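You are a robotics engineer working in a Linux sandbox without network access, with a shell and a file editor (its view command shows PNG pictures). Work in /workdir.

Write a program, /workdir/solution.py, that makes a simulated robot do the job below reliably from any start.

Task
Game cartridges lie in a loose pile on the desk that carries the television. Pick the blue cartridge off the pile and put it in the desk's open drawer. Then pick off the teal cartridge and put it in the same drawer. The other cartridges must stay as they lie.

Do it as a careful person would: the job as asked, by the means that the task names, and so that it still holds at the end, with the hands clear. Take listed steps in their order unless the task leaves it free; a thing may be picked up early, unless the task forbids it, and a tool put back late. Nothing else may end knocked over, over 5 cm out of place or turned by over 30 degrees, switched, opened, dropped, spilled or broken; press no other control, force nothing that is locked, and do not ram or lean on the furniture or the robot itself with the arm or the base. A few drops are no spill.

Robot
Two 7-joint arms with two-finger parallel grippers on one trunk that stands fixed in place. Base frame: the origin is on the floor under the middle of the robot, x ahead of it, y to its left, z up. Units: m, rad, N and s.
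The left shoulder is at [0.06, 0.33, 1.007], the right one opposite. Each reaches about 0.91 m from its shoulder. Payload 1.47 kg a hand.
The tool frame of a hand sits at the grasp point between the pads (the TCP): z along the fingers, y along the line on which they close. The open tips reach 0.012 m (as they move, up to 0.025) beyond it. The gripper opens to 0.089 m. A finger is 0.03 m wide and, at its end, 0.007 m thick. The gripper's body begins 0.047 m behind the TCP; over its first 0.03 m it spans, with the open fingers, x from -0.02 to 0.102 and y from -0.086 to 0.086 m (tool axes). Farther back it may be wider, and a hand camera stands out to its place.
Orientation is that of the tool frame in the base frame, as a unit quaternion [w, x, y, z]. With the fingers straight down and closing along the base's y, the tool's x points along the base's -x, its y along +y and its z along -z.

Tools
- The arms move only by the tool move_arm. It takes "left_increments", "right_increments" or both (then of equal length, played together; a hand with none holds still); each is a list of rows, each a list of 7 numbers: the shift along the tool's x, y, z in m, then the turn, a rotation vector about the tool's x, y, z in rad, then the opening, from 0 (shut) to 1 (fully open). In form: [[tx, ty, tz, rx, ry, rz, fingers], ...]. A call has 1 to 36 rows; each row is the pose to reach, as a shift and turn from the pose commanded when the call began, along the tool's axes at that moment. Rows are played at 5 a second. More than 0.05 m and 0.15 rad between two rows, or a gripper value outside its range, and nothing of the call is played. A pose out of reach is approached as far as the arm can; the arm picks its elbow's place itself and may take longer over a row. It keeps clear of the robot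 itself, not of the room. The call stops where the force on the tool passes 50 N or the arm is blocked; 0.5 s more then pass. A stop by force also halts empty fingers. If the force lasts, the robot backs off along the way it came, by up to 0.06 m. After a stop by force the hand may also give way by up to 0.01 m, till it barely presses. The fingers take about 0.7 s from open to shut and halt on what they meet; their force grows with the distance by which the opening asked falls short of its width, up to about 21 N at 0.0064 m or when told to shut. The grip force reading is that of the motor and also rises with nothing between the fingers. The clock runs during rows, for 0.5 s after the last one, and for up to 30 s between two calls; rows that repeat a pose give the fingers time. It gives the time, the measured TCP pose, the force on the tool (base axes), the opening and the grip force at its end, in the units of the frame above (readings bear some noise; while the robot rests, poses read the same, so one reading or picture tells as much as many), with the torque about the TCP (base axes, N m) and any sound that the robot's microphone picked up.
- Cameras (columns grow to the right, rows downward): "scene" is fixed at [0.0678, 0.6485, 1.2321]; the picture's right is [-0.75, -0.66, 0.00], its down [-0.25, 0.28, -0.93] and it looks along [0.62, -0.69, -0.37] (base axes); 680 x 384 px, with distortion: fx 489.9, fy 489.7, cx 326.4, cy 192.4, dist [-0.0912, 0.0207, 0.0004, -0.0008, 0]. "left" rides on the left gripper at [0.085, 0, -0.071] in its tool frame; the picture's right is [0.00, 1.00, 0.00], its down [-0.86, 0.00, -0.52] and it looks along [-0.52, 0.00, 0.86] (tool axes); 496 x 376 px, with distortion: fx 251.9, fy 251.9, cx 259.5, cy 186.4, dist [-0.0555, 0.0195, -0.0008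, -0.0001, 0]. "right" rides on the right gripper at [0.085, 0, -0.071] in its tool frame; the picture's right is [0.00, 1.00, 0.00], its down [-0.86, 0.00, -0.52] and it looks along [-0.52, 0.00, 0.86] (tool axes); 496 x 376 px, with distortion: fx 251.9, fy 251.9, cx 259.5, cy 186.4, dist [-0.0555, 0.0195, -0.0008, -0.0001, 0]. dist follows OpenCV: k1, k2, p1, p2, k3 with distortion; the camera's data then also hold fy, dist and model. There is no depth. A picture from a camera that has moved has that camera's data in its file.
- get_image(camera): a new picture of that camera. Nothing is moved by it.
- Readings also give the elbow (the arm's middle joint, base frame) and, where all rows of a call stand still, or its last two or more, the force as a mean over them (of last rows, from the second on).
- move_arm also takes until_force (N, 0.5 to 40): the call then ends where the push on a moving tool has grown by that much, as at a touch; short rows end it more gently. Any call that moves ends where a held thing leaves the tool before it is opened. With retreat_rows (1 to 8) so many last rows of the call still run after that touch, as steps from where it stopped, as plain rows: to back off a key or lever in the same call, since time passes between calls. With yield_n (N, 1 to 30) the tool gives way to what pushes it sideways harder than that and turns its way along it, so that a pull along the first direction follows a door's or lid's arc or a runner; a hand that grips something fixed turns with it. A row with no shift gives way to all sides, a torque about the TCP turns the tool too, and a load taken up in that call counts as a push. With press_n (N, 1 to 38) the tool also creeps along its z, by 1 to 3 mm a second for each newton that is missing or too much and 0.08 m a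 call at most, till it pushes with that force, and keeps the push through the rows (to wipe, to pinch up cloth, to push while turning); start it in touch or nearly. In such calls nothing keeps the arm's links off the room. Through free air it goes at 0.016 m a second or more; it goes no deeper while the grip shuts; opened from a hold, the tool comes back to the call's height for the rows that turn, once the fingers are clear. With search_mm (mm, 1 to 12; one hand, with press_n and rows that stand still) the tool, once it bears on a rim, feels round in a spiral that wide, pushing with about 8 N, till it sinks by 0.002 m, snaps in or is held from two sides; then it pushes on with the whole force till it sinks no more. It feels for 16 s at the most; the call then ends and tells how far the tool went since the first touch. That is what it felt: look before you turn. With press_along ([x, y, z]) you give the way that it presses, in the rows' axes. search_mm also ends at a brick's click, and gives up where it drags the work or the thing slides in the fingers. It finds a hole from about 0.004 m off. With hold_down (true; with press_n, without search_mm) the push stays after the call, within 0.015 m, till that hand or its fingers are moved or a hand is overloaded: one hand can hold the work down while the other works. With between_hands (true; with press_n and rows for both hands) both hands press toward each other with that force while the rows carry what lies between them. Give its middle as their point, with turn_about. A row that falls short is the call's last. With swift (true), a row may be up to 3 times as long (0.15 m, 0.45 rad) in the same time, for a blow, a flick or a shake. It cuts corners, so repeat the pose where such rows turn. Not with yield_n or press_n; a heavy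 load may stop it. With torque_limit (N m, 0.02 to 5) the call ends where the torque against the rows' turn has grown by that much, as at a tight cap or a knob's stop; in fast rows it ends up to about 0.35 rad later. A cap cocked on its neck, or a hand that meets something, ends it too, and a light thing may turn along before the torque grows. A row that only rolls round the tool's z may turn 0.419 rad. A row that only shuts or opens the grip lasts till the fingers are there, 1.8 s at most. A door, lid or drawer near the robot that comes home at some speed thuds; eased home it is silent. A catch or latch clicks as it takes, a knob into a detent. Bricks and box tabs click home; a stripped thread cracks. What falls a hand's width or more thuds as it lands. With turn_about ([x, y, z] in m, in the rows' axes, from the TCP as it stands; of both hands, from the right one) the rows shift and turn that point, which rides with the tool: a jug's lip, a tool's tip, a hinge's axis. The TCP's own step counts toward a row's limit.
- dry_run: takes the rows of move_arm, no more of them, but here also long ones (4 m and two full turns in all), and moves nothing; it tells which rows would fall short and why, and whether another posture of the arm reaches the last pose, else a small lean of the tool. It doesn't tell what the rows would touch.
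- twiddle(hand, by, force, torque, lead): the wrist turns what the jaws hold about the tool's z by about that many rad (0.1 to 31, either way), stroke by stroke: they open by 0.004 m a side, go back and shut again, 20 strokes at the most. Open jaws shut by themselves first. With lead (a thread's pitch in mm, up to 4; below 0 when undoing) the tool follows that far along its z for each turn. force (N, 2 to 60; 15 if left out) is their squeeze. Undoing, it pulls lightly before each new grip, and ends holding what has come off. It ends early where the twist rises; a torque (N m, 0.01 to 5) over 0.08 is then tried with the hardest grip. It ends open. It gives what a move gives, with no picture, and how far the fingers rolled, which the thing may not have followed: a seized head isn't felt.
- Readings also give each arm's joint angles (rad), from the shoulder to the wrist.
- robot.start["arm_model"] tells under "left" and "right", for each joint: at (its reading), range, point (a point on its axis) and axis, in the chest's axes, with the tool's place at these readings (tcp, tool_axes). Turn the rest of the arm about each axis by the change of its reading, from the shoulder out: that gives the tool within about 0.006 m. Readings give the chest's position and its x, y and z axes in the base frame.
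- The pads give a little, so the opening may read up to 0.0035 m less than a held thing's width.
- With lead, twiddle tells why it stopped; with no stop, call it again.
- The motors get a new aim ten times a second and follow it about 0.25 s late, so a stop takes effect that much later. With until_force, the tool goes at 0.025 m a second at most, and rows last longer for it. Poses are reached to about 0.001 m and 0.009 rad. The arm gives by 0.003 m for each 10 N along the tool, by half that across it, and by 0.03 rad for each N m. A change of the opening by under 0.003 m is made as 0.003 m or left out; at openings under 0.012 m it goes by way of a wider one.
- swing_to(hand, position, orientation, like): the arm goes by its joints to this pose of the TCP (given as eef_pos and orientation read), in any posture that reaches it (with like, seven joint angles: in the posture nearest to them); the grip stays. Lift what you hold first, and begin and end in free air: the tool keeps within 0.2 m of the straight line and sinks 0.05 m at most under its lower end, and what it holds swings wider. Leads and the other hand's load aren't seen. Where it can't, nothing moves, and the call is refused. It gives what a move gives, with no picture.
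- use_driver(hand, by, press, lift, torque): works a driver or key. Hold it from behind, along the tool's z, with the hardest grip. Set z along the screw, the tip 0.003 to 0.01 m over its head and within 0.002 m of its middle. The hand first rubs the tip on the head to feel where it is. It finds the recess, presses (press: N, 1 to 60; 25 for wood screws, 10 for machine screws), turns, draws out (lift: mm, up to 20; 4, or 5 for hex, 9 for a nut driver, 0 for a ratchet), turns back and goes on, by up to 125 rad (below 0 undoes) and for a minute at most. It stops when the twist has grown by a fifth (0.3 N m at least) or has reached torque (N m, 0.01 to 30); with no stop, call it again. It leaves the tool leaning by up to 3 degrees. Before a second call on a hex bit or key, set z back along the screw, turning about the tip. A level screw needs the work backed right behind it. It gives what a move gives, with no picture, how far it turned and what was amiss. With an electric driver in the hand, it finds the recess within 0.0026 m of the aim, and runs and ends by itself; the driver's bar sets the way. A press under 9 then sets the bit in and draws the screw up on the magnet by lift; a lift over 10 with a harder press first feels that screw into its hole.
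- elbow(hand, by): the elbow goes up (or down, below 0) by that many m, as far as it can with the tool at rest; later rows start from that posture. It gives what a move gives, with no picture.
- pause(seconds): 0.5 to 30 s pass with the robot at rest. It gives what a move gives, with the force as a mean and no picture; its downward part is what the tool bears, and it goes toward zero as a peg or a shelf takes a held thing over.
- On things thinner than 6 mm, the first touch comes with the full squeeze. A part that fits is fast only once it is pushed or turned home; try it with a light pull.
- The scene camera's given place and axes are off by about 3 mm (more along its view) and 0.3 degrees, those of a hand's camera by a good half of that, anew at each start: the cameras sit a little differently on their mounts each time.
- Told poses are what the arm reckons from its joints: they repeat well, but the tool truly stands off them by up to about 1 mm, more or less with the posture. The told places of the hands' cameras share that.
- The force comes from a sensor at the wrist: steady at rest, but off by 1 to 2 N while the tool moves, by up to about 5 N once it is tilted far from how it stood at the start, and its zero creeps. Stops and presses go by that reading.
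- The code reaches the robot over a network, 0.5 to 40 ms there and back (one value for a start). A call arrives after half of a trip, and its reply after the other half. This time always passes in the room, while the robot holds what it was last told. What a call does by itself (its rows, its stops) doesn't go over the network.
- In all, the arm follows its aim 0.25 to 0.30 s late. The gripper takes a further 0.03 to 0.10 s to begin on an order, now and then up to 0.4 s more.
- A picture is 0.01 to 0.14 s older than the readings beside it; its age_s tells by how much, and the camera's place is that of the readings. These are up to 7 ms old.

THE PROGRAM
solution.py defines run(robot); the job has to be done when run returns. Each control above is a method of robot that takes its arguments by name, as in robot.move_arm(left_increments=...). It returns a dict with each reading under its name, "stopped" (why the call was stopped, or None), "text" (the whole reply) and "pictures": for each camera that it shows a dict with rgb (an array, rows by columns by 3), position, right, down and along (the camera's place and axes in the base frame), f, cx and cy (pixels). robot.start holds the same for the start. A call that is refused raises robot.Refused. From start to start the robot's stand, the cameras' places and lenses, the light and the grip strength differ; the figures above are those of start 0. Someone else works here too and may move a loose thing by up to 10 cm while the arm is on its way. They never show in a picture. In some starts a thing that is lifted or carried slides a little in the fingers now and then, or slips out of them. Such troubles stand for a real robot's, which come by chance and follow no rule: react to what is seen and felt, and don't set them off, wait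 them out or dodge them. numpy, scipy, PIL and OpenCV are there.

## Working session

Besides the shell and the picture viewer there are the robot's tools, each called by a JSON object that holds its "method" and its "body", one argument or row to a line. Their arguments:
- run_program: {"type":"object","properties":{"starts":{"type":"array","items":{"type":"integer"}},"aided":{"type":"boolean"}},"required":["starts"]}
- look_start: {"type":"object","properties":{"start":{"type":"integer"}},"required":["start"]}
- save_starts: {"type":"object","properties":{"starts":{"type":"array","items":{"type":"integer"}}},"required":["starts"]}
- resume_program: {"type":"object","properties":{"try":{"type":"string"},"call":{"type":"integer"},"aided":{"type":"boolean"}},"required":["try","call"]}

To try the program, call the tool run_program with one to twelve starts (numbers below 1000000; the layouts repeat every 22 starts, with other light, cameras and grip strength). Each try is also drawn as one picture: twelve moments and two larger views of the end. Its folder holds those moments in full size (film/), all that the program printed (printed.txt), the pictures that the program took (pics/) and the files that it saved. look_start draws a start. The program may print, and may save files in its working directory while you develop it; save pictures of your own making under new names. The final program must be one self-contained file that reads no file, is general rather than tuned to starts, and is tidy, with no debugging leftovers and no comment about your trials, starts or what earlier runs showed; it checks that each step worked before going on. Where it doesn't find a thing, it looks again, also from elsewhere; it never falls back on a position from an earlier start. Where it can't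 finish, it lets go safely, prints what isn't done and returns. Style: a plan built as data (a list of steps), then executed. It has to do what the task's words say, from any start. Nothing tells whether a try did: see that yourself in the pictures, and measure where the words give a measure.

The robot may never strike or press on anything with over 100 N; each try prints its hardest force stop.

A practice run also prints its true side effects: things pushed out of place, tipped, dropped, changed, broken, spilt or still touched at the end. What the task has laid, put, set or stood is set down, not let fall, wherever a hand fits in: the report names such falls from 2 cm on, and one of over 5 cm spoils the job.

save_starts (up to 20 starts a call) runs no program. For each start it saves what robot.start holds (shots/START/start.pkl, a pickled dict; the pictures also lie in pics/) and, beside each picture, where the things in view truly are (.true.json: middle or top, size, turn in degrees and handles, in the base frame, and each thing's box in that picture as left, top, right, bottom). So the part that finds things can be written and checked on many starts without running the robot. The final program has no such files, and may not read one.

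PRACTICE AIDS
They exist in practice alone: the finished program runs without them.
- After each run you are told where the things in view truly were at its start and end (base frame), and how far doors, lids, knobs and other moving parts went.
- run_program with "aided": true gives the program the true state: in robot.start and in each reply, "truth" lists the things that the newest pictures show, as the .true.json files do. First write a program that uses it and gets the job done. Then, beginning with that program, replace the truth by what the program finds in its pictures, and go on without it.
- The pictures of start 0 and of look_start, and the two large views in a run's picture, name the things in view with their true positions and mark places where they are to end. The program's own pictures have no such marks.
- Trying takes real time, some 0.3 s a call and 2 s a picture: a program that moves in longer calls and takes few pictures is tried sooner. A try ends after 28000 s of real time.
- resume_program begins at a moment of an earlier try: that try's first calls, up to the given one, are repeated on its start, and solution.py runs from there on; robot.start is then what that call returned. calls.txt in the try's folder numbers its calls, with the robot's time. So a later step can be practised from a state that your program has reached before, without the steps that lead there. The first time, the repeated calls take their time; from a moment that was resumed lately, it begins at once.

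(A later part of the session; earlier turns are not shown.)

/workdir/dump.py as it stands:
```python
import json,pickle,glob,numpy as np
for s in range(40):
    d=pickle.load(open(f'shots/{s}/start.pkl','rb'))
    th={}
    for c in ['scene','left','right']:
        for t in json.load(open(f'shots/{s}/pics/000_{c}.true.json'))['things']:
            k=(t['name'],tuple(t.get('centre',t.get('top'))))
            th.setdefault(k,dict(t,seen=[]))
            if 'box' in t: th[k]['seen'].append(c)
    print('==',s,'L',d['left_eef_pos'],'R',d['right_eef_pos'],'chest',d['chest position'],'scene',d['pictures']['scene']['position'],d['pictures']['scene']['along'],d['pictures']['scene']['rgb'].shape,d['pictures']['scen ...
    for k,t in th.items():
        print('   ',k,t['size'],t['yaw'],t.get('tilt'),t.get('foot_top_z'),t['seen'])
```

```bash
cd /workdir; sed -i "s/t\['size'\],t\['yaw'\]/t.get('size'),t.get('yaw')/" dump.py; python3 dump.py | sed -n '/== 8 /,$p' | cut -c1-200; cat shots/8/pics/000_scene.true.json
```

```text
== 8 L [0.4123, 0.2097, 1.0533] R [0.4401, -0.144, 1.0246] chest [-0.0001, 0.0002, 1.0072] scene [-0.1156  0.9507  1.3095] [ 0.6087 -0.7174 -0.3387] (384, 680, 3) 496.5 251.9 (376, 496, 3)
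    ('game cartridge', (0.772, -0.055, 0.83)) [0.07, 0.012, 0.075] -45.0 90 [0.824, 0.836] ['scene', 'right']
    ('near maple desk drawer compartment', (0.734, 0.156, 0.678)) [0.36, 0.26] -132.0 None None []
    ('game cartridge', (0.768, -0.06, 0.818)) [0.07, 0.012, 0.075] -45.0 90 [0.812, 0.824] ['scene', 'right']
    ('game cartridge', (0.829, -0.012, 0.818)) [0.07, 0.012, 0.075] -45.0 90 [0.812, 0.824] ['scene', 'left', 'right']
    ('game cartridge', (0.769, -0.072, 0.806)) [0.07, 0.012, 0.075] -45.0 90 [0.8, 0.812] ['scene', 'right']
== 9 L [0.4501, 0.1975, 1.0643] R [0.4373, -0.1512, 1.0657] chest [-0.0, -0.0002, 1.007] scene [-0.142   0.9367  1.2138] [ 0.6381 -0.7211 -0.2699] (384, 680, 3) 496.5 251.9 (376, 496, 3)
    ('game cartridge', (0.772, -0.055, 0.83)) [0.07, 0.012, 0.075] -45.0 90 [0.824, 0.836] ['scene', 'right']
    ('near maple desk drawer compartment', (0.733, 0.157, 0.678)) [0.36, 0.26] -132.0 None None []
    ('game cartridge', (0.768, -0.059, 0.818)) [0.07, 0.012, 0.075] -45.0 90 [0.812, 0.824] ['scene', 'left', 'right']
    ('game cartridge', (0.829, -0.012, 0.818)) [0.07, 0.012, 0.075] -45.0 90 [0.812, 0.824] ['scene', 'left', 'right']
    ('game cartridge', (0.769, -0.072, 0.806)) [0.07, 0.012, 0.075] -45.0 90 [0.8, 0.812] ['scene', 'left', 'right']
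== 10 L [0.4213, 0.1919, 1.0311] R [0.4385, -0.1478, 1.0198] chest [0.0, -0.0001, 1.007] scene [0.5717 1.2496 1.2117] [ 0.0744 -0.9642 -0.2547] (384, 680, 3) 496.5 251.9 (376, 496, 3)
    ('game cartridge', (0.772, -0.055, 0.83)) [0.07, 0.012, 0.075] -45.0 90 [0.824, 0.836] ['scene', 'right']
    ('near maple desk drawer compartment', (0.733, 0.157, 0.678)) [0.36, 0.26] -132.0 None None []
    ('game cartridge', (0.768, -0.059, 0.818)) [0.07, 0.012, 0.075] -45.0 90 [0.812, 0.824] ['scene', 'right']
    ('game cartridge', (0.829, -0.012, 0.818)) [0.07, 0.012, 0.075] -45.0 90 [0.812, 0.824] ['scene', 'left', 'right']
    ('game cartridge', (0.769, -0.072, 0.806)) [0.07, 0.012, 0.075] -45.0 90 [0.8, 0.812] ['scene', 'right']
    ('near maple desk drawer', (0.713, 0.179, 0.699)) None None None None ['scene', 'left', 'right']
== 11 L [0.4374, 0.2265, 1.0321] R [0.421, -0.1922, 1.0506] chest [0.0001, -0.0002, 1.0071] scene [0.1204 0.7493 1.1532] [ 0.6176 -0.7258 -0.3031] (384, 680, 3) 485.3 251.9 (376, 496, 3)
    ('game cartridge', (0.772, -0.055, 0.83)) [0.07, 0.012, 0.075] -45.0 90 [0.824, 0.836] ['scene', 'left', 'right']
    ('near maple desk drawer compartment', (0.733, 0.157, 0.678)) [0.36, 0.26] -132.0 None None []
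    ('game cartridge', (0.768, -0.059, 0.818)) [0.07, 0.012, 0.075] -45.0 90 [0.812, 0.824] ['scene', 'left', 'right']
    ('game cartridge', (0.829, -0.012, 0.818)) [0.07, 0.012, 0.075] -45.0 90 [0.812, 0.824] ['scene', 'left', 'right']
    ('near maple desk drawer', (0.713, 0.179, 0.699)) None None None None ['scene', 'left', 'right']
    ('game cartridge', (0.769, -0.072, 0.806)) [0.07, 0.012, 0.075] -45.0 90 [0.8, 0.812] ['scene', 'left', 'right']
== 12 L [0.4354, 0.156, 1.0435] R [0.4191, -0.1968, 1.0287] chest [0.0001, -0.0001, 1.0069] scene [ 0.1264 -0.5728  1.237 ] [ 0.5683  0.7372 -0.3656] (384, 680, 3) 496.5 251.9 (376, 496, 3)
    ('game cartridge', (0.772, -0.055, 0.83)) [0.07, 0.012, 0.075] -45.0 90 [0.824, 0.836] ['scene', 'left', 'right']
    ('near maple desk drawer compartment', (0.733, 0.157, 0.678)) [0.36, 0.26] -132.0 None None []
    ('game cartridge', (0.768, -0.059, 0.818)) [0.07, 0.012, 0.075] -45.0 90 [0.812, 0.824] ['scene', 'left', 'right']
    ('game cartridge', (0.829, -0.012, 0.818)) [0.07, 0.012, 0.075] -45.0 90 [0.812, 0.824] ['scene', 'left', 'right']
    ('game cartridge', (0.769, -0.072, 0.806)) [0.07, 0.012, 0.075] -45.0 90 [0.8, 0.812] ['scene', 'right']
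    ('near maple desk drawer', (0.713, 0.179, 0.699)) None None None None ['scene', 'left', 'right']
== 13 L [0.4299, 0.1714, 1.0369] R [0.4213, -0.1929, 1.0548] chest [0.0003, 0.0, 1.007] scene [0.1945 0.7926 1.0809] [ 0.5678 -0.7891 -0.2343] (384, 680, 3) 487.4 251.9 (376, 496, 3)
    ('game cartridge', (0.772, -0.055, 0.83)) [0.07, 0.012, 0.075] -45.0 90 [0.824, 0.836] ['scene', 'left', 'right']
    ('near maple desk drawer compartment', (0.733, 0.157, 0.678)) [0.36, 0.26] -132.0 None None []
    ('game cartridge', (0.768, -0.059, 0.818)) [0.07, 0.012, 0.075] -45.0 90 [0.812, 0.824] ['scene', 'left', 'right']
    ('game cartridge', (0.829, -0.012, 0.818)) [0.07, 0.012, 0.075] -45.0 90 [0.812, 0.824] ['scene', 'left', 'right']
    ('near maple desk drawer', (0.713, 0.179, 0.699)) None None None None ['scene', 'left', 'right']
    ('game cartridge', (0.769, -0.072, 0.806)) [0.07, 0.012, 0.075] -45.0 90 [0.8, 0.812] ['scene', 'right']
== 14 L [0.4628, 0.177, 1.027] R [0.3641, -0.1445, 1.1206] chest [-0.0001, -0.0001, 1.0069] scene [0.0243 0.6333 1.1142] [ 0.6544 -0.7024 -0.2798] (384, 680, 3) 483.0 251.9 (376, 496, 3)
    ('game cartridge', (0.772, -0.055, 0.83)) [0.07, 0.012, 0.075] -45.0 90 [0.824, 0.836] ['scene', 'right']
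    ('near maple desk drawer compartment', (0.734, 0.156, 0.678)) [0.36, 0.26] -132.0 None None []
    ('game cartridge', (0.768, -0.06, 0.818)) [0.07, 0.012, 0.075] -45.0 90 [0.812, 0.824] ['scene', 'right']
    ('game cartridge', (0.829, -0.012, 0.818)) [0.07, 0.012, 0.075] -45.0 90 [0.812, 0.824] ['scene', 'left', 'right']
    ('near maple desk drawer', (0.713, 0.178, 0.699)) None None None None ['scene', 'left', 'right']
== 15 L [0.3597, 0.154, 1.106] R [0.4347, -0.1583, 1.0341] chest [0.0001, 0.0001, 1.007] scene [0.2376 0.8054 1.1794] [ 0.5106 -0.7937 -0.3305] (384, 680, 3) 480.5 251.9 (376, 496, 3)
    ('game cartridge', (0.772, -0.055, 0.83)) [0.07, 0.012, 0.075] -45.0 90 [0.824, 0.836] ['scene', 'left', 'right']
    ('near maple desk drawer compartment', (0.733, 0.157, 0.678)) [0.36, 0.26] -132.0 None None []
    ('game cartridge', (0.768, -0.059, 0.818)) [0.07, 0.012, 0.075] -45.0 90 [0.812, 0.824] ['scene', 'left', 'right']
    ('game cartridge', (0.829, -0.012, 0.818)) [0.07, 0.012, 0.075] -45.0 90 [0.812, 0.824] ['scene', 'left', 'right']
    ('game cartridge', (0.769, -0.072, 0.806)) [0.07, 0.012, 0.075] -45.0 90 [0.8, 0.812] ['scene', 'left', 'right']
== 16 L [0.3471, 0.1809, 1.1113] R [0.4311, -0.168, 1.0572] chest [-0.0001, 0.0, 1.0071] scene [0.7543 0.9431 1.0507] [-0.1838 -0.9668 -0.1776] (384, 680, 3) 496.5 251.9 (376, 496, 3)
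    ('game cartridge', (0.772, -0.055, 0.83)) [0.07, 0.012, 0.075] -45.0 90 [0.824, 0.836] ['scene', 'left', 'right']
    ('near maple desk drawer compartment', (0.733, 0.157, 0.678)) [0.36, 0.26] -132.0 None None []
    ('game cartridge', (0.768, -0.059, 0.818)) [0.07, 0.012, 0.075] -45.0 90 [0.812, 0.824] ['scene', 'left', 'right']
    ('game cartridge', (0.829, -0.012, 0.818)) [0.07, 0.012, 0.075] -45.0 90 [0.812, 0.824] ['scene', 'left', 'right']
    ('game cartridge', (0.769, -0.072, 0.806)) [0.07, 0.012, 0.075] -45.0 90 [0.8, 0.812] ['scene', 'right']
== 17 L [0.4534, 0.1914, 1.0245] R [0.4374, -0.1512, 1.0674] chest [-0.0001, -0.0001, 1.007] scene [0.0419 0.6642 1.0312] [ 0.6768 -0.7092 -0.1975] (384, 680, 3) 496.5 251.9 (376, 496, 3)
    ('game cartridge', (0.772, -0.055, 0.83)) [0.07, 0.012, 0.075] -45.0 90 [0.824, 0.836] ['scene', 'right']
    ('near maple desk drawer compartment', (0.733, 0.157, 0.678)) [0.36, 0.26] -132.0 None None []
    ('game cartridge', (0.768, -0.059, 0.818)) [0.07, 0.012, 0.075] -45.0 90 [0.812, 0.824] ['scene', 'right']
    ('game cartridge', (0.829, -0.012, 0.818)) [0.07, 0.012, 0.075] -45.0 90 [0.812, 0.824] ['scene', 'left', 'right']
    ('near maple desk drawer', (0.713, 0.179, 0.699)) None None None None ['scene', 'left', 'right']
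    ('game cartridge', (0.769, -0.072, 0.806)) [0.07, 0.012, 0.075] -45.0 90 [0.8, 0.812] ['scene', 'left', 'right']
== 18 L [0.3539, 0.1671, 1.0973] R [0.3691, -0.1304, 1.1009] chest [-0.0, -0.0001, 1.007] scene [0.3027 0.8445 1.2022] [ 0.4428 -0.8268 -0.3469] (384, 680, 3) 488.9 251.9 (376, 496, 3)
    ('game cartridge', (0.772, -0.055, 0.83)) [0.07, 0.012, 0.075] -45.0 90 [0.824, 0.836] ['scene', 'left', 'right']
    ('near maple desk drawer compartment', (0.734, 0.156, 0.678)) [0.36, 0.26] -132.0 None None []
    ('game cartridge', (0.768, -0.06, 0.818)) [0.07, 0.012, 0.075] -45.0 90 [0.812, 0.824] ['scene', 'left', 'right']
    ('game cartridge', (0.829, -0.012, 0.818)) [0.07, 0.012, 0.075] -45.0 90 [0.812, 0.824] ['scene', 'left', 'right']
== 19 L [0.3554, 0.1631, 1.1217] R [0.3726, -0.1209, 1.0931] chest [-0.0001, -0.0002, 1.0069] scene [ 0.2121 -0.6291  1.2128] [ 0.5341  0.7732 -0.3418] (384, 680, 3) 496.5 251.9 (376, 496, 3)
    ('game cartridge', (0.772, -0.055, 0.83)) [0.07, 0.012, 0.075] -45.0 90 [0.824, 0.836] ['scene', 'left', 'right']
    ('near maple desk drawer compartment', (0.733, 0.157, 0.678)) [0.36, 0.26] -132.0 None None []
    ('game cartridge', (0.768, -0.059, 0.818)) [0.07, 0.012, 0.075] -45.0 90 [0.812, 0.824] ['scene', 'left', 'right']
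    ('game cartridge', (0.829, -0.012, 0.818)) [0.07, 0.012, 0.075] -45.0 90 [0.812, 0.824] ['scene', 'left', 'right']
== 20 L [0.425, 0.1829, 1.0168] R [0.3747, -0.1138, 1.1194] chest [0.0, -0.0001, 1.007] scene [ 0.0405 -0.8775  1.3798] [ 0.4846  0.7849 -0.3861] (384, 680, 3) 496.5 251.9 (376, 496, 3)
    ('game cartridge', (0.772, -0.055, 0.83)) [0.07, 0.012, 0.075] -45.0 90 [0.824, 0.836] ['scene', 'left', 'right']
    ('near maple desk drawer compartment', (0.733, 0.157, 0.678)) [0.36, 0.26] -132.0 None None []
    ('game cartridge', (0.768, -0.059, 0.818)) [0.07, 0.012, 0.075] -45.0 90 [0.812, 0.824] ['scene', 'right']
    ('game cartridge', (0.829, -0.012, 0.818)) [0.07, 0.012, 0.075] -45.0 90 [0.812, 0.824] ['scene', 'left', 'right']
    ('near maple desk drawer', (0.713, 0.179, 0.699)) None None None None ['scene', 'left', 'right']
== 21 L [0.4226, 0.1889, 1.0281] R [0.3519, -0.1716, 1.123] chest [-0.0001, -0.0001, 1.0069] scene [-0.1747  0.9853  1.1112] [ 0.6825 -0.7074 -0.184 ] (384, 680, 3) 496.5 251.9 (376, 496, 3)
    ('game cartridge', (0.772, -0.055, 0.83)) [0.07, 0.012, 0.075] -45.0 90 [0.824, 0.836] ['scene', 'left', 'right']
    ('near maple desk drawer compartment', (0.733, 0.157, 0.678)) [0.36, 0.26] -132.0 None None []
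    ('game cartridge', (0.768, -0.059, 0.818)) [0.07, 0.012, 0.075] -45.0 90 [0.812, 0.824] ['scene', 'right']
    ('game cartridge', (0.829, -0.012, 0.818)) [0.07, 0.012, 0.075] -45.0 90 [0.812, 0.824] ['scene', 'left', 'right']
    ('near maple desk drawer', (0.713, 0.179, 0.699)) None None None None ['scene', 'left', 'right']
== 22 L [0.409, 0.2147, 1.0819] R [0.3646, -0.1419, 1.1018] chest [0.0, 0.0001, 1.0071] scene [0.909  0.1269 1.7785] [-0.3384 -0.0848 -0.9372] (384, 680, 3) 390.8 251.9 (376, 496, 3)
    ('game cartridge', (0.843, -0.055, 0.83)) [0.07, 0.012, 0.075] -45.0 90 [0.824, 0.836] ['scene', 'left', 'right']
    ('near maple desk drawer compartment', (0.804, 0.157, 0.678)) [0.36, 0.26] -132.0 None None []
    ('game cartridge', (0.838, -0.059, 0.818)) [0.07, 0.012, 0.075] -45.0 90 [0.812, 0.824] ['scene', 'right']
    ('game cartridge', (0.9, -0.012, 0.818)) [0.07, 0.012, 0.075] -45.0 90 [0.812, 0.824] ['scene', 'left', 'right']
== 23 L [0.4303, 0.1699, 1.034] R [0.3763, -0.1066, 1.1135] chest [-0.0001, -0.0001, 1.0068] scene [0.8921 0.1073 1.7168] [-0.3837 -0.0576 -0.9217] (384, 680, 3) 422.1 251.9 (376, 496, 3)
    ('game cartridge', (0.737, -0.019, 0.83)) [0.07, 0.012, 0.075] -45.0 90 [0.824, 0.836] ['scene', 'left', 'right']
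    ('near maple desk drawer compartment', (0.698, 0.192, 0.678)) [0.36, 0.26] -132.0 None None []
    ('game cartridge', (0.732, -0.024, 0.818)) [0.07, 0.012, 0.075] -45.0 90 [0.812, 0.824] ['scene', 'left', 'right']
    ('game cartridge', (0.794, 0.023, 0.818)) [0.07, 0.012, 0.075] -45.0 90 [0.812, 0.824] ['scene', 'left', 'right']
    ('near maple desk drawer', (0.677, 0.214, 0.699)) None None None None ['scene', 'left', 'right']
    ('game cartridge', (0.734, -0.037, 0.806)) [0.07, 0.012, 0.075] -45.0 90 [0.8, 0.812] ['scene', 'left', 'right']
    ('game cartridge', (0.785, 0.029, 0.806)) [0.07, 0.012, 0.075] -45.0 90 [0.8, 0.812] ['scene', 'left', 'right']
== 24 L [0.3444, 0.1857, 1.1067] R [0.4325, -0.1641, 1.0387] chest [0.0002, -0.0002, 1.0069] scene [0.3285 0.9013 1.0786] [ 0.3481 -0.9125 -0.2148] (384, 680, 3) 496.5 251.9 (376, 496, 3)
    ('game cartridge', (0.772, -0.055, 0.83)) [0.07, 0.012, 0.075] -45.0 90 [0.824, 0.836] ['scene', 'left', 'right']
    ('near maple desk drawer compartment', (0.733, 0.157, 0.678)) [0.36, 0.26] -132.0 None None []
    ('game cartridge', (0.768, -0.059, 0.818)) [0.07, 0.012, 0.075] -45.0 90 [0.812, 0.824] ['scene', 'left', 'right']
    ('game cartridge', (0.829, -0.012, 0.818)) [0.07, 0.012, 0.075] -45.0 90 [0.812, 0.824] ['scene', 'left', 'right']
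    ('game cartridge', (0.769, -0.072, 0.806)) [0.07, 0.012, 0.075] -45.0 90 [0.8, 0.812] ['scene', 'right']
== 25 L [0.3604, 0.1531, 1.1176] R [0.4369, -0.1544, 1.0489] chest [0.0002, 0.0, 1.0071] scene [0.1927 0.8178 1.091 ] [ 0.601  -0.7658 -0.2287] (384, 680, 3) 496.5 251.9 (376, 496, 3)
    ('game cartridge', (0.843, -0.055, 0.83)) [0.07, 0.012, 0.075] -45.0 90 [0.824, 0.836] ['scene', 'left', 'right']
    ('near maple desk drawer compartment', (0.804, 0.157, 0.678)) [0.36, 0.26] -132.0 None None []
    ('game cartridge', (0.838, -0.059, 0.818)) [0.07, 0.012, 0.075] -45.0 90 [0.812, 0.824] ['scene', 'left', 'right']
    ('game cartridge', (0.9, -0.012, 0.818)) [0.07, 0.012, 0.075] -45.0 90 [0.812, 0.824] ['scene', 'left', 'right']
== 26 L [0.5048, 0.2379, 1.0723] R [0.4501, -0.1076, 1.0195] chest [-0.0002, 0.0, 1.007] scene [0.4419 0.8759 1.1393] [ 0.2083 -0.9328 -0.2942] (384, 680, 3) 479.0 251.9 (376, 496, 3)
    ('game cartridge', (0.737, -0.02, 0.83)) [0.07, 0.012, 0.075] -45.0 90 [0.824, 0.836] ['scene', 'left', 'right']
    ('near maple desk drawer compartment', (0.698, 0.192, 0.678)) [0.36, 0.26] -132.0 None None []
    ('game cartridge', (0.732, -0.024, 0.818)) [0.07, 0.012, 0.075] -45.0 90 [0.812, 0.824] ['scene', 'left', 'right']
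    ('game cartridge', (0.794, 0.023, 0.818)) [0.07, 0.012, 0.075] -45.0 90 [0.812, 0.824] ['scene', 'left', 'right']
    ('game cartridge', (0.734, -0.037, 0.806)) [0.07, 0.012, 0.075] -45.0 90 [0.8, 0.812] ['scene', 'left', 'right']
    ('near maple desk drawer', (0.677, 0.214, 0.699)) None None None None ['scene', 'left', 'right']
    ('game cartridge', (0.785, 0.029, 0.806)) [0.07, 0.012, 0.075] -45.0 90 [0.8, 0.812] ['scene', 'left', 'right']
== 27 L [0.4647, 0.2624, 1.0236] R [0.3594, -0.1555, 1.0882] chest [0.0001, 0.0, 1.007] scene [0.6032 0.9356 1.0793] [ 0.0602 -0.9758 -0.21  ] (384, 680, 3) 496.5 251.9 (376, 496, 3)
    ('game cartridge', (0.772, -0.055, 0.83)) [0.07, 0.012, 0.075] -45.0 90 [0.824, 0.836] ['scene', 'left', 'right']
    ('near maple desk drawer compartment', (0.734, 0.156, 0.678)) [0.36, 0.26] -132.0 None None []
    ('game cartridge', (0.768, -0.06, 0.818)) [0.07, 0.012, 0.075] -45.0 90 [0.812, 0.824] ['scene', 'left', 'right']
    ('game cartridge', (0.829, -0.012, 0.818)) [0.07, 0.012, 0.075] -45.0 90 [0.812, 0.824] ['scene', 'right']
    ('near maple desk drawer', (0.713, 0.178, 0.699)) None None None None ['scene', 'left', 'right']
== 28 L [0.3414, 0.1911, 1.1136] R [0.424, -0.1834, 1.0603] chest [0.0002, -0.0, 1.007] scene [-0.0558  1.0882  1.2329] [ 0.5552 -0.7899 -0.2604] (384, 680, 3) 496.5 251.9 (376, 496, 3)
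    ('game cartridge', (0.843, -0.055, 0.83)) [0.07, 0.012, 0.075] -45.0 90 [0.824, 0.836] ['scene', 'left', 'right']
    ('near maple desk drawer compartment', (0.804, 0.157, 0.678)) [0.36, 0.26] -132.0 None None []
    ('game cartridge', (0.838, -0.059, 0.818)) [0.07, 0.012, 0.075] -45.0 90 [0.812, 0.824] ['scene', 'left', 'right']
    ('game cartridge', (0.9, -0.012, 0.818)) [0.07, 0.012, 0.075] -45.0 90 [0.812, 0.824] ['scene', 'left', 'right']
== 29 L [0.4184, 0.1972, 1.0579] R [0.4227, -0.1896, 1.0357] chest [0.0, -0.0, 1.0071] scene [0.5451 0.9291 1.1046] [ 0.0878 -0.9659 -0.2434] (384, 680, 3) 496.5 251.9 (376, 496, 3)
    ('game cartridge', (0.737, -0.019, 0.83)) [0.07, 0.012, 0.075] -45.0 90 [0.824, 0.836] ['scene', 'left', 'right']
    ('near maple desk drawer compartment', (0.698, 0.192, 0.678)) [0.36, 0.26] -132.0 None None []
    ('game cartridge', (0.732, -0.024, 0.818)) [0.07, 0.012, 0.075] -45.0 90 [0.812, 0.824] ['scene', 'left', 'right']
    ('game cartridge', (0.794, 0.023, 0.818)) [0.07, 0.012, 0.075] -45.0 90 [0.812, 0.824] ['scene', 'left', 'right']
    ('game cartridge', (0.734, -0.037, 0.806)) [0.07, 0.012, 0.075] -45.0 90 [0.8, 0.812] ['scene', 'right']
    ('near maple desk drawer', (0.677, 0.214, 0.699)) None None None None ['scene', 'left', 'right']
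== 30 L [0.4216, 0.1913, 1.0864] R [0.3567, -0.1608, 1.0931] chest [-0.0, -0.0001, 1.0071] scene [0.0357 0.6959 1.0963] [ 0.6235 -0.7425 -0.2449] (384, 680, 3) 496.5 251.9 (376, 496, 3)
    ('game cartridge', (0.772, -0.055, 0.83)) [0.07, 0.012, 0.075] -45.0 90 [0.824, 0.836] ['scene', 'right']
    ('near maple desk drawer compartment', (0.734, 0.156, 0.678)) [0.36, 0.26] -132.0 None None []
    ('game cartridge', (0.768, -0.06, 0.818)) [0.07, 0.012, 0.075] -45.0 90 [0.812, 0.824] ['scene', 'right']
    ('game cartridge', (0.829, -0.012, 0.818)) [0.07, 0.012, 0.075] -45.0 90 [0.812, 0.824] ['scene', 'left', 'right']
== 31 L [0.3698, 0.129, 1.1038] R [0.3686, -0.1323, 1.0854] chest [0.0, 0.0003, 1.007] scene [0.8065 0.1459 2.1134] [-0.2035 -0.1235 -0.9712] (384, 680, 3) 496.5 251.9 (376, 496, 3)
    ('game cartridge', (0.772, -0.055, 0.83)) [0.07, 0.012, 0.075] -45.0 90 [0.824, 0.836] ['scene', 'left', 'right']
    ('near maple desk drawer compartment', (0.734, 0.156, 0.678)) [0.36, 0.26] -132.0 None None []
    ('game cartridge', (0.768, -0.06, 0.818)) [0.07, 0.012, 0.075] -45.0 90 [0.812, 0.824] ['scene', 'left', 'right']
    ('game cartridge', (0.829, -0.012, 0.818)) [0.07, 0.012, 0.075] -45.0 90 [0.812, 0.824] ['scene', 'left', 'right']
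== 32 L [0.4048, 0.2249, 1.0366] R [0.4138, -0.2072, 1.0236] chest [-0.0002, -0.0001, 1.0069] scene [ 0.3502 -0.7632  1.0653] [ 0.3797  0.9103 -0.1648] (384, 680, 3) 496.5 251.9 (376, 496, 3)
    ('game cartridge', (0.772, -0.055, 0.83)) [0.07, 0.012, 0.075] -45.0 90 [0.824, 0.836] ['scene', 'right']
    ('near maple desk drawer compartment', (0.733, 0.157, 0.678)) [0.36, 0.26] -132.0 None None []
    ('game cartridge', (0.768, -0.059, 0.818)) [0.07, 0.012, 0.075] -45.0 90 [0.812, 0.824] ['scene', 'right']
    ('game cartridge', (0.829, -0.012, 0.818)) [0.07, 0.012, 0.075] -45.0 90 [0.812, 0.824] ['scene', 'left', 'right']
    ('game cartridge', (0.769, -0.072, 0.806)) [0.07, 0.012, 0.075] -45.0 90 [0.8, 0.812] ['scene', 'left', 'right']
== 33 L [0.3579, 0.1574, 1.1215] R [0.4133, -0.2078, 1.0478] chest [0.0001, -0.0001, 1.0069] scene [0.0802 0.7601 1.0545] [ 0.5984 -0.7797 -0.1841] (384, 680, 3) 487.9 251.9 (376, 496, 3)
    ('game cartridge', (0.772, -0.055, 0.83)) [0.07, 0.012, 0.075] -45.0 90 [0.824, 0.836] ['scene', 'left', 'right']
    ('near maple desk drawer compartment', (0.733, 0.157, 0.678)) [0.36, 0.26] -132.0 None None []
    ('game cartridge', (0.768, -0.059, 0.818)) [0.07, 0.012, 0.075] -45.0 90 [0.812, 0.824] ['scene', 'left', 'right']
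    ('game cartridge', (0.829, -0.012, 0.818)) [0.07, 0.012, 0.075] -45.0 90 [0.812, 0.824] ['scene', 'left', 'right']
== 34 L [0.366, 0.1396, 1.0932] R [0.412, -0.2106, 1.0541] chest [0.0, 0.0, 1.0071] scene [0.0387 0.6606 1.1978] [ 0.627  -0.6967 -0.3486] (384, 680, 3) 477.8 251.9 (376, 496, 3)
    ('game cartridge', (0.772, -0.055, 0.83)) [0.07, 0.012, 0.075] -45.0 90 [0.824, 0.836] ['scene', 'left', 'right']
    ('near maple desk drawer compartment', (0.733, 0.157, 0.678)) [0.36, 0.26] -132.0 None None []
    ('game cartridge', (0.768, -0.059, 0.818)) [0.07, 0.012, 0.075] -45.0 90 [0.812, 0.824] ['scene', 'left', 'right']
    ('game cartridge', (0.829, -0.012, 0.818)) [0.07, 0.012, 0.075] -45.0 90 [0.812, 0.824] ['scene', 'left', 'right']
== 35 L [0.4268, 0.1791, 1.0424] R [0.3648, -0.1422, 1.1013] chest [-0.0001, 0.0001, 1.0072] scene [0.3703 1.2038 1.2632] [ 0.2359 -0.9248 -0.2984] (384, 680, 3) 496.5 251.9 (376, 496, 3)
    ('game cartridge', (0.772, -0.055, 0.83)) [0.07, 0.012, 0.075] -45.0 90 [0.824, 0.836] ['scene', 'right']
    ('near maple desk drawer compartment', (0.733, 0.157, 0.678)) [0.36, 0.26] -132.0 None None []
    ('game cartridge', (0.768, -0.059, 0.818)) [0.07, 0.012, 0.075] -45.0 90 [0.812, 0.824] ['scene', 'right']
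    ('game cartridge', (0.829, -0.012, 0.818)) [0.07, 0.012, 0.075] -45.0 90 [0.812, 0.824] ['scene', 'left', 'right']
    ('near maple desk drawer', (0.713, 0.179, 0.699)) None None None None ['scene', 'left', 'right']
== 36 L [0.4343, 0.1593, 1.0565] R [0.3561, -0.1631, 1.1081] chest [-0.0001, -0.0001, 1.0068] scene [0.7164 0.1649 1.7743] [-0.1666 -0.252  -0.9533] (384, 680, 3) 455.3 251.9 (376, 496, 3)
    ('game cartridge', (0.772, -0.055, 0.83)) [0.07, 0.012, 0.075] -45.0 90 [0.824, 0.836] ['scene', 'left', 'right']
    ('near maple desk drawer compartment', (0.734, 0.156, 0.678)) [0.36, 0.26] -132.0 None None []
    ('game cartridge', (0.768, -0.06, 0.818)) [0.07, 0.012, 0.075] -45.0 90 [0.812, 0.824] ['scene', 'left', 'right']
    ('game cartridge', (0.829, -0.012, 0.818)) [0.07, 0.012, 0.075] -45.0 90 [0.812, 0.824] ['scene', 'left', 'right']
== 37 L [0.3609, 0.1535, 1.1106] R [0.4214, -0.1916, 1.0574] chest [0.0001, 0.0002, 1.0071] scene [0.444  1.2368 1.2538] [ 0.1749 -0.942  -0.2865] (384, 680, 3) 496.5 251.9 (376, 496, 3)
    ('game cartridge', (0.772, -0.055, 0.83)) [0.07, 0.012, 0.075] -45.0 90 [0.824, 0.836] ['scene', 'left', 'right']
    ('near maple desk drawer compartment', (0.733, 0.157, 0.678)) [0.36, 0.26] -132.0 None None []
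    ('game cartridge', (0.768, -0.059, 0.818)) [0.07, 0.012, 0.075] -45.0 90 [0.812, 0.824] ['scene', 'left', 'right']
    ('game cartridge', (0.829, -0.012, 0.818)) [0.07, 0.012, 0.075] -45.0 90 [0.812, 0.824] ['scene', 'left', 'right']
    ('game cartridge', (0.769, -0.072, 0.806)) [0.07, 0.012, 0.075] -45.0 90 [0.8, 0.812] ['scene', 'left', 'right']
== 38 L [0.4144, 0.2071, 1.089] R [0.4392, -0.1458, 1.0492] chest [-0.0, -0.0, 1.007] scene [0.0814 0.6957 1.1626] [ 0.6174 -0.7199 -0.3171] (384, 680, 3) 476.4 251.9 (376, 496, 3)
    ('game cartridge', (0.772, -0.055, 0.83)) [0.07, 0.012, 0.075] -45.0 90 [0.824, 0.836] ['scene', 'right']
    ('near maple desk drawer compartment', (0.734, 0.156, 0.678)) [0.36, 0.26] -132.0 None None []
    ('game cartridge', (0.768, -0.06, 0.818)) [0.07, 0.012, 0.075] -45.0 90 [0.812, 0.824] ['scene', 'right']
    ('game cartridge', (0.829, -0.012, 0.818)) [0.07, 0.012, 0.075] -45.0 90 [0.812, 0.824] ['scene', 'left', 'right']
    ('game cartridge', (0.769, -0.072, 0.806)) [0.07, 0.012, 0.075] -45.0 90 [0.8, 0.812] ['scene', 'right']
== 39 L [0.4269, 0.1782, 1.0798] R [0.3667, -0.1359, 1.1189] chest [0.0, 0.0001, 1.007] scene [0.0317 0.6654 1.1028] [ 0.6437 -0.7208 -0.2571] (384, 680, 3) 484.0 251.9 (376, 496, 3)
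    ('game cartridge', (0.772, -0.055, 0.83)) [0.07, 0.012, 0.075] -45.0 90 [0.824, 0.836] ['scene', 'left', 'right']
    ('near maple desk drawer compartment', (0.734, 0.156, 0.678)) [0.36, 0.26] -132.0 None None []
    ('game cartridge', (0.768, -0.06, 0.818)) [0.07, 0.012, 0.075] -45.0 90 [0.812, 0.824] ['scene', 'right']
    ('game cartridge', (0.829, -0.012, 0.818)) [0.07, 0.012, 0.075] -45.0 90 [0.812, 0.824] ['scene', 'left', 'right']
{"time_s": 0.0, "things": [{"name": "game cartridge", "centre": [0.772, -0.055, 0.83], "size": [0.07, 0.012, 0.075], "yaw": -45.0, "tilt": 90, "foot_top_z": [0.824, 0.836], "box": [304, 184, 331, 197]}, {"name": "near maple desk drawer compartment", "top": [0.734, 0.156, 0.678], "size": [0.36, 0.26], "yaw": -132.0}, {"name": "game cartridge", "centre": [0.768, -0.06, 0.818], "size": [0.07, 0.012, 0.075], "yaw": -45.0, "tilt": 90, "foot_top_z": [0.812, 0.824], "box": [307, 189, 334, 200]}, {"name": "game cartridge", "centre": [0.829, -0.012, 0.818], "size": [0.07, 0.012, 0.075], "yaw": -45.0, "tilt": 90, "foot_top_z": [0.812, 0.824], "box": [280, 188, 306, 200]}, {"name": "game cartridge", "centre": [0.769, -0.072, 0.806], "size": [0.07, 0.012, 0.075], "yaw": -45.0, "tilt": 90, "foot_top_z": [0.8, 0.812], "box": [309, 191, 336, 203]}]}
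```

View /workdir/view/scene0.png

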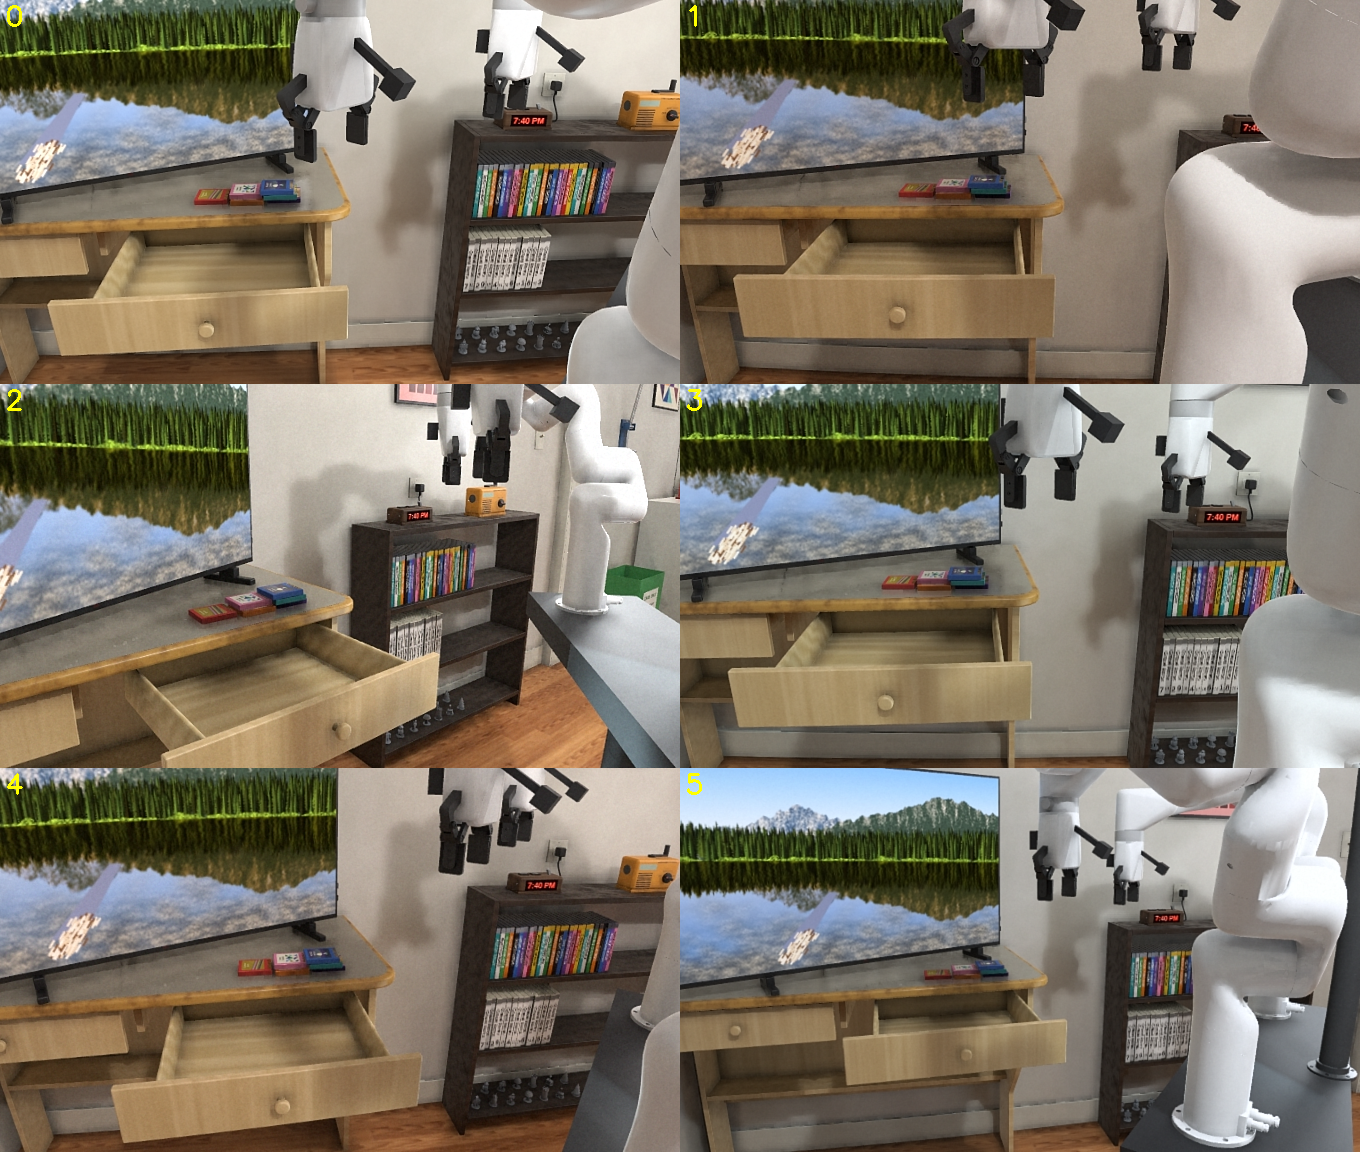

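View /workdir/view/scene1.png

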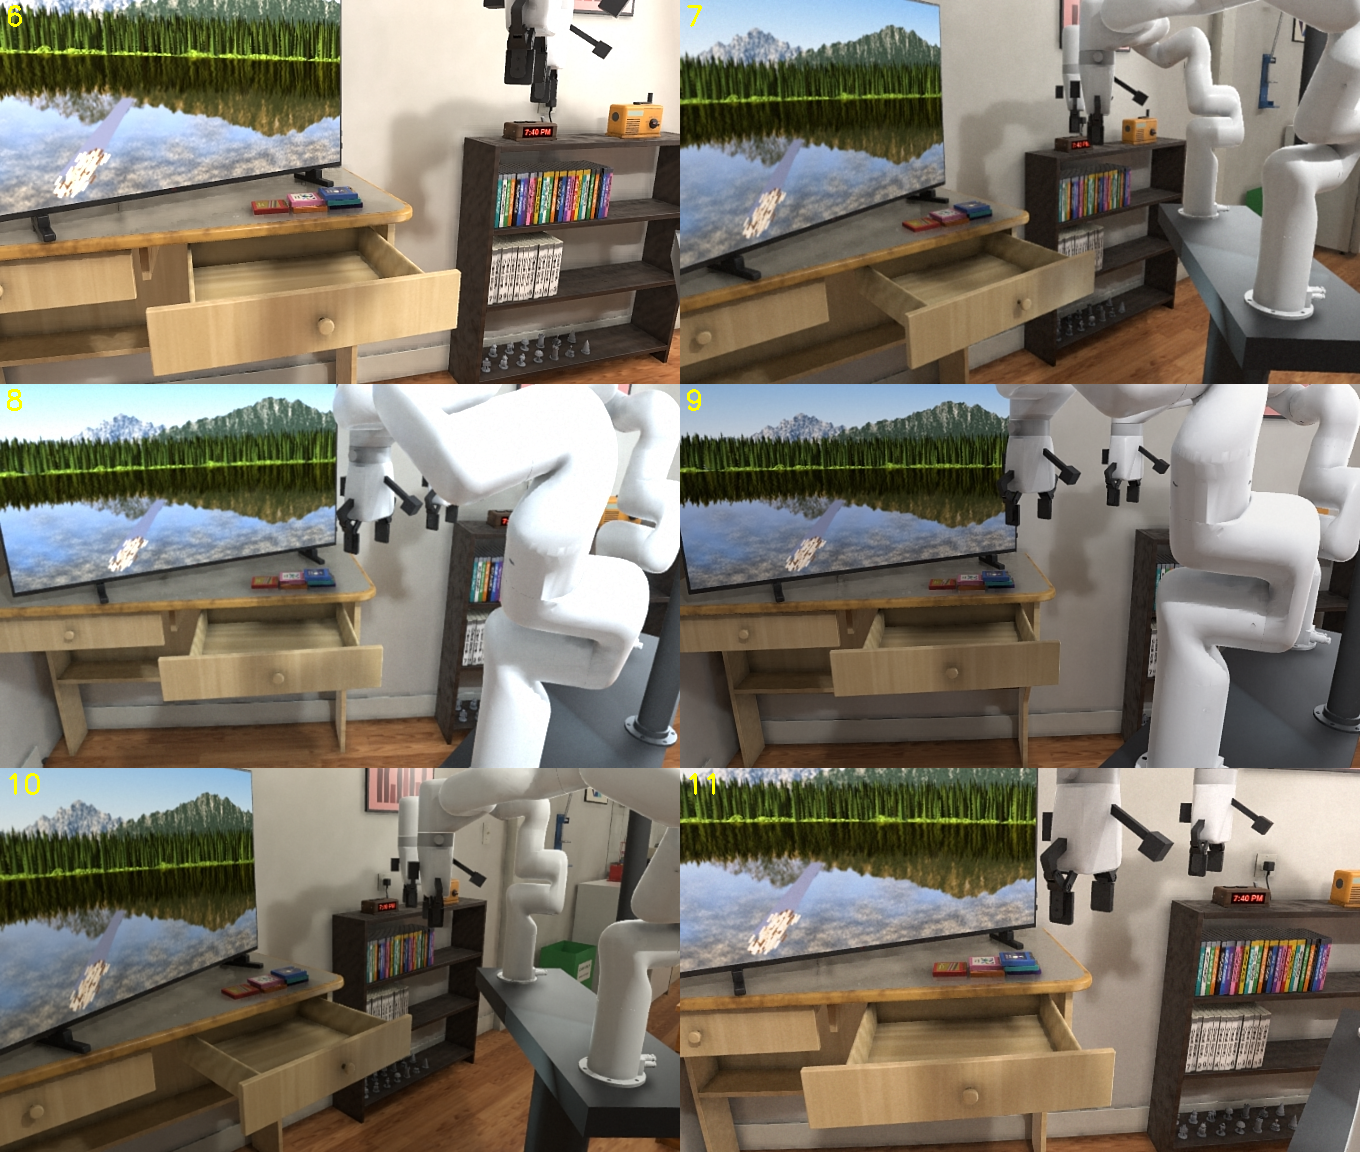

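```bash
cd /workdir; cat > mont2.py <<'E'
import pickle,numpy as np,cv2,json
def proj(p,X):
    X=np.atleast_2d(X)-p['position']
    c=np.stack([X@p['right'],X@p['down'],X@p['along']],1)
    x,y=c[:,0]/c[:,2],c[:,1]/c[:,2]
    k1,k2,p1,p2,k3=p['dist']; r=x*x+y*y
    g=1+k1*r+k2*r*r+k3*r**3
    return np.stack([p['f']*(x*g+2*p1*x*y+p2*(r+2*x*x))+p['cx'],p['fy']*(y*g+p1*(r+2*y*y)+2*p2*x*y)+p['cy']],1)
ims=[]
for s in [0,2,4,6,11,12,19,20,22,23,26,36]:
    d=pickle.load(open(f'shots/{s}/start.pkl','rb'))
    t=json.load(open(f'shots/{s}/pics/000_scene.true.json'))['things'][0]
    p=d['pictures']['scene']
    u,v=proj(p,np.array(t['centre'])+[0.05,0.04,-0.01])[0].astype(int)
    im=cv2.resize(p['rgb'][v-36:v+36,u-66:u+66],None,fx=4,fy=4,interpolation=cv2.INTER_CUBIC)
    cv2.putText(im,str(s),(5,25),0,0.9,(255,255,0),2)
    ims.append(im)
m=np.vstack([np.hstack(ims[i:i+3]) for i in range(0,12,3)])
cv2.imwrite('view/zoom.png',m[...,::-1])
E
python3 mont2.py
```

```text
(no output)
```

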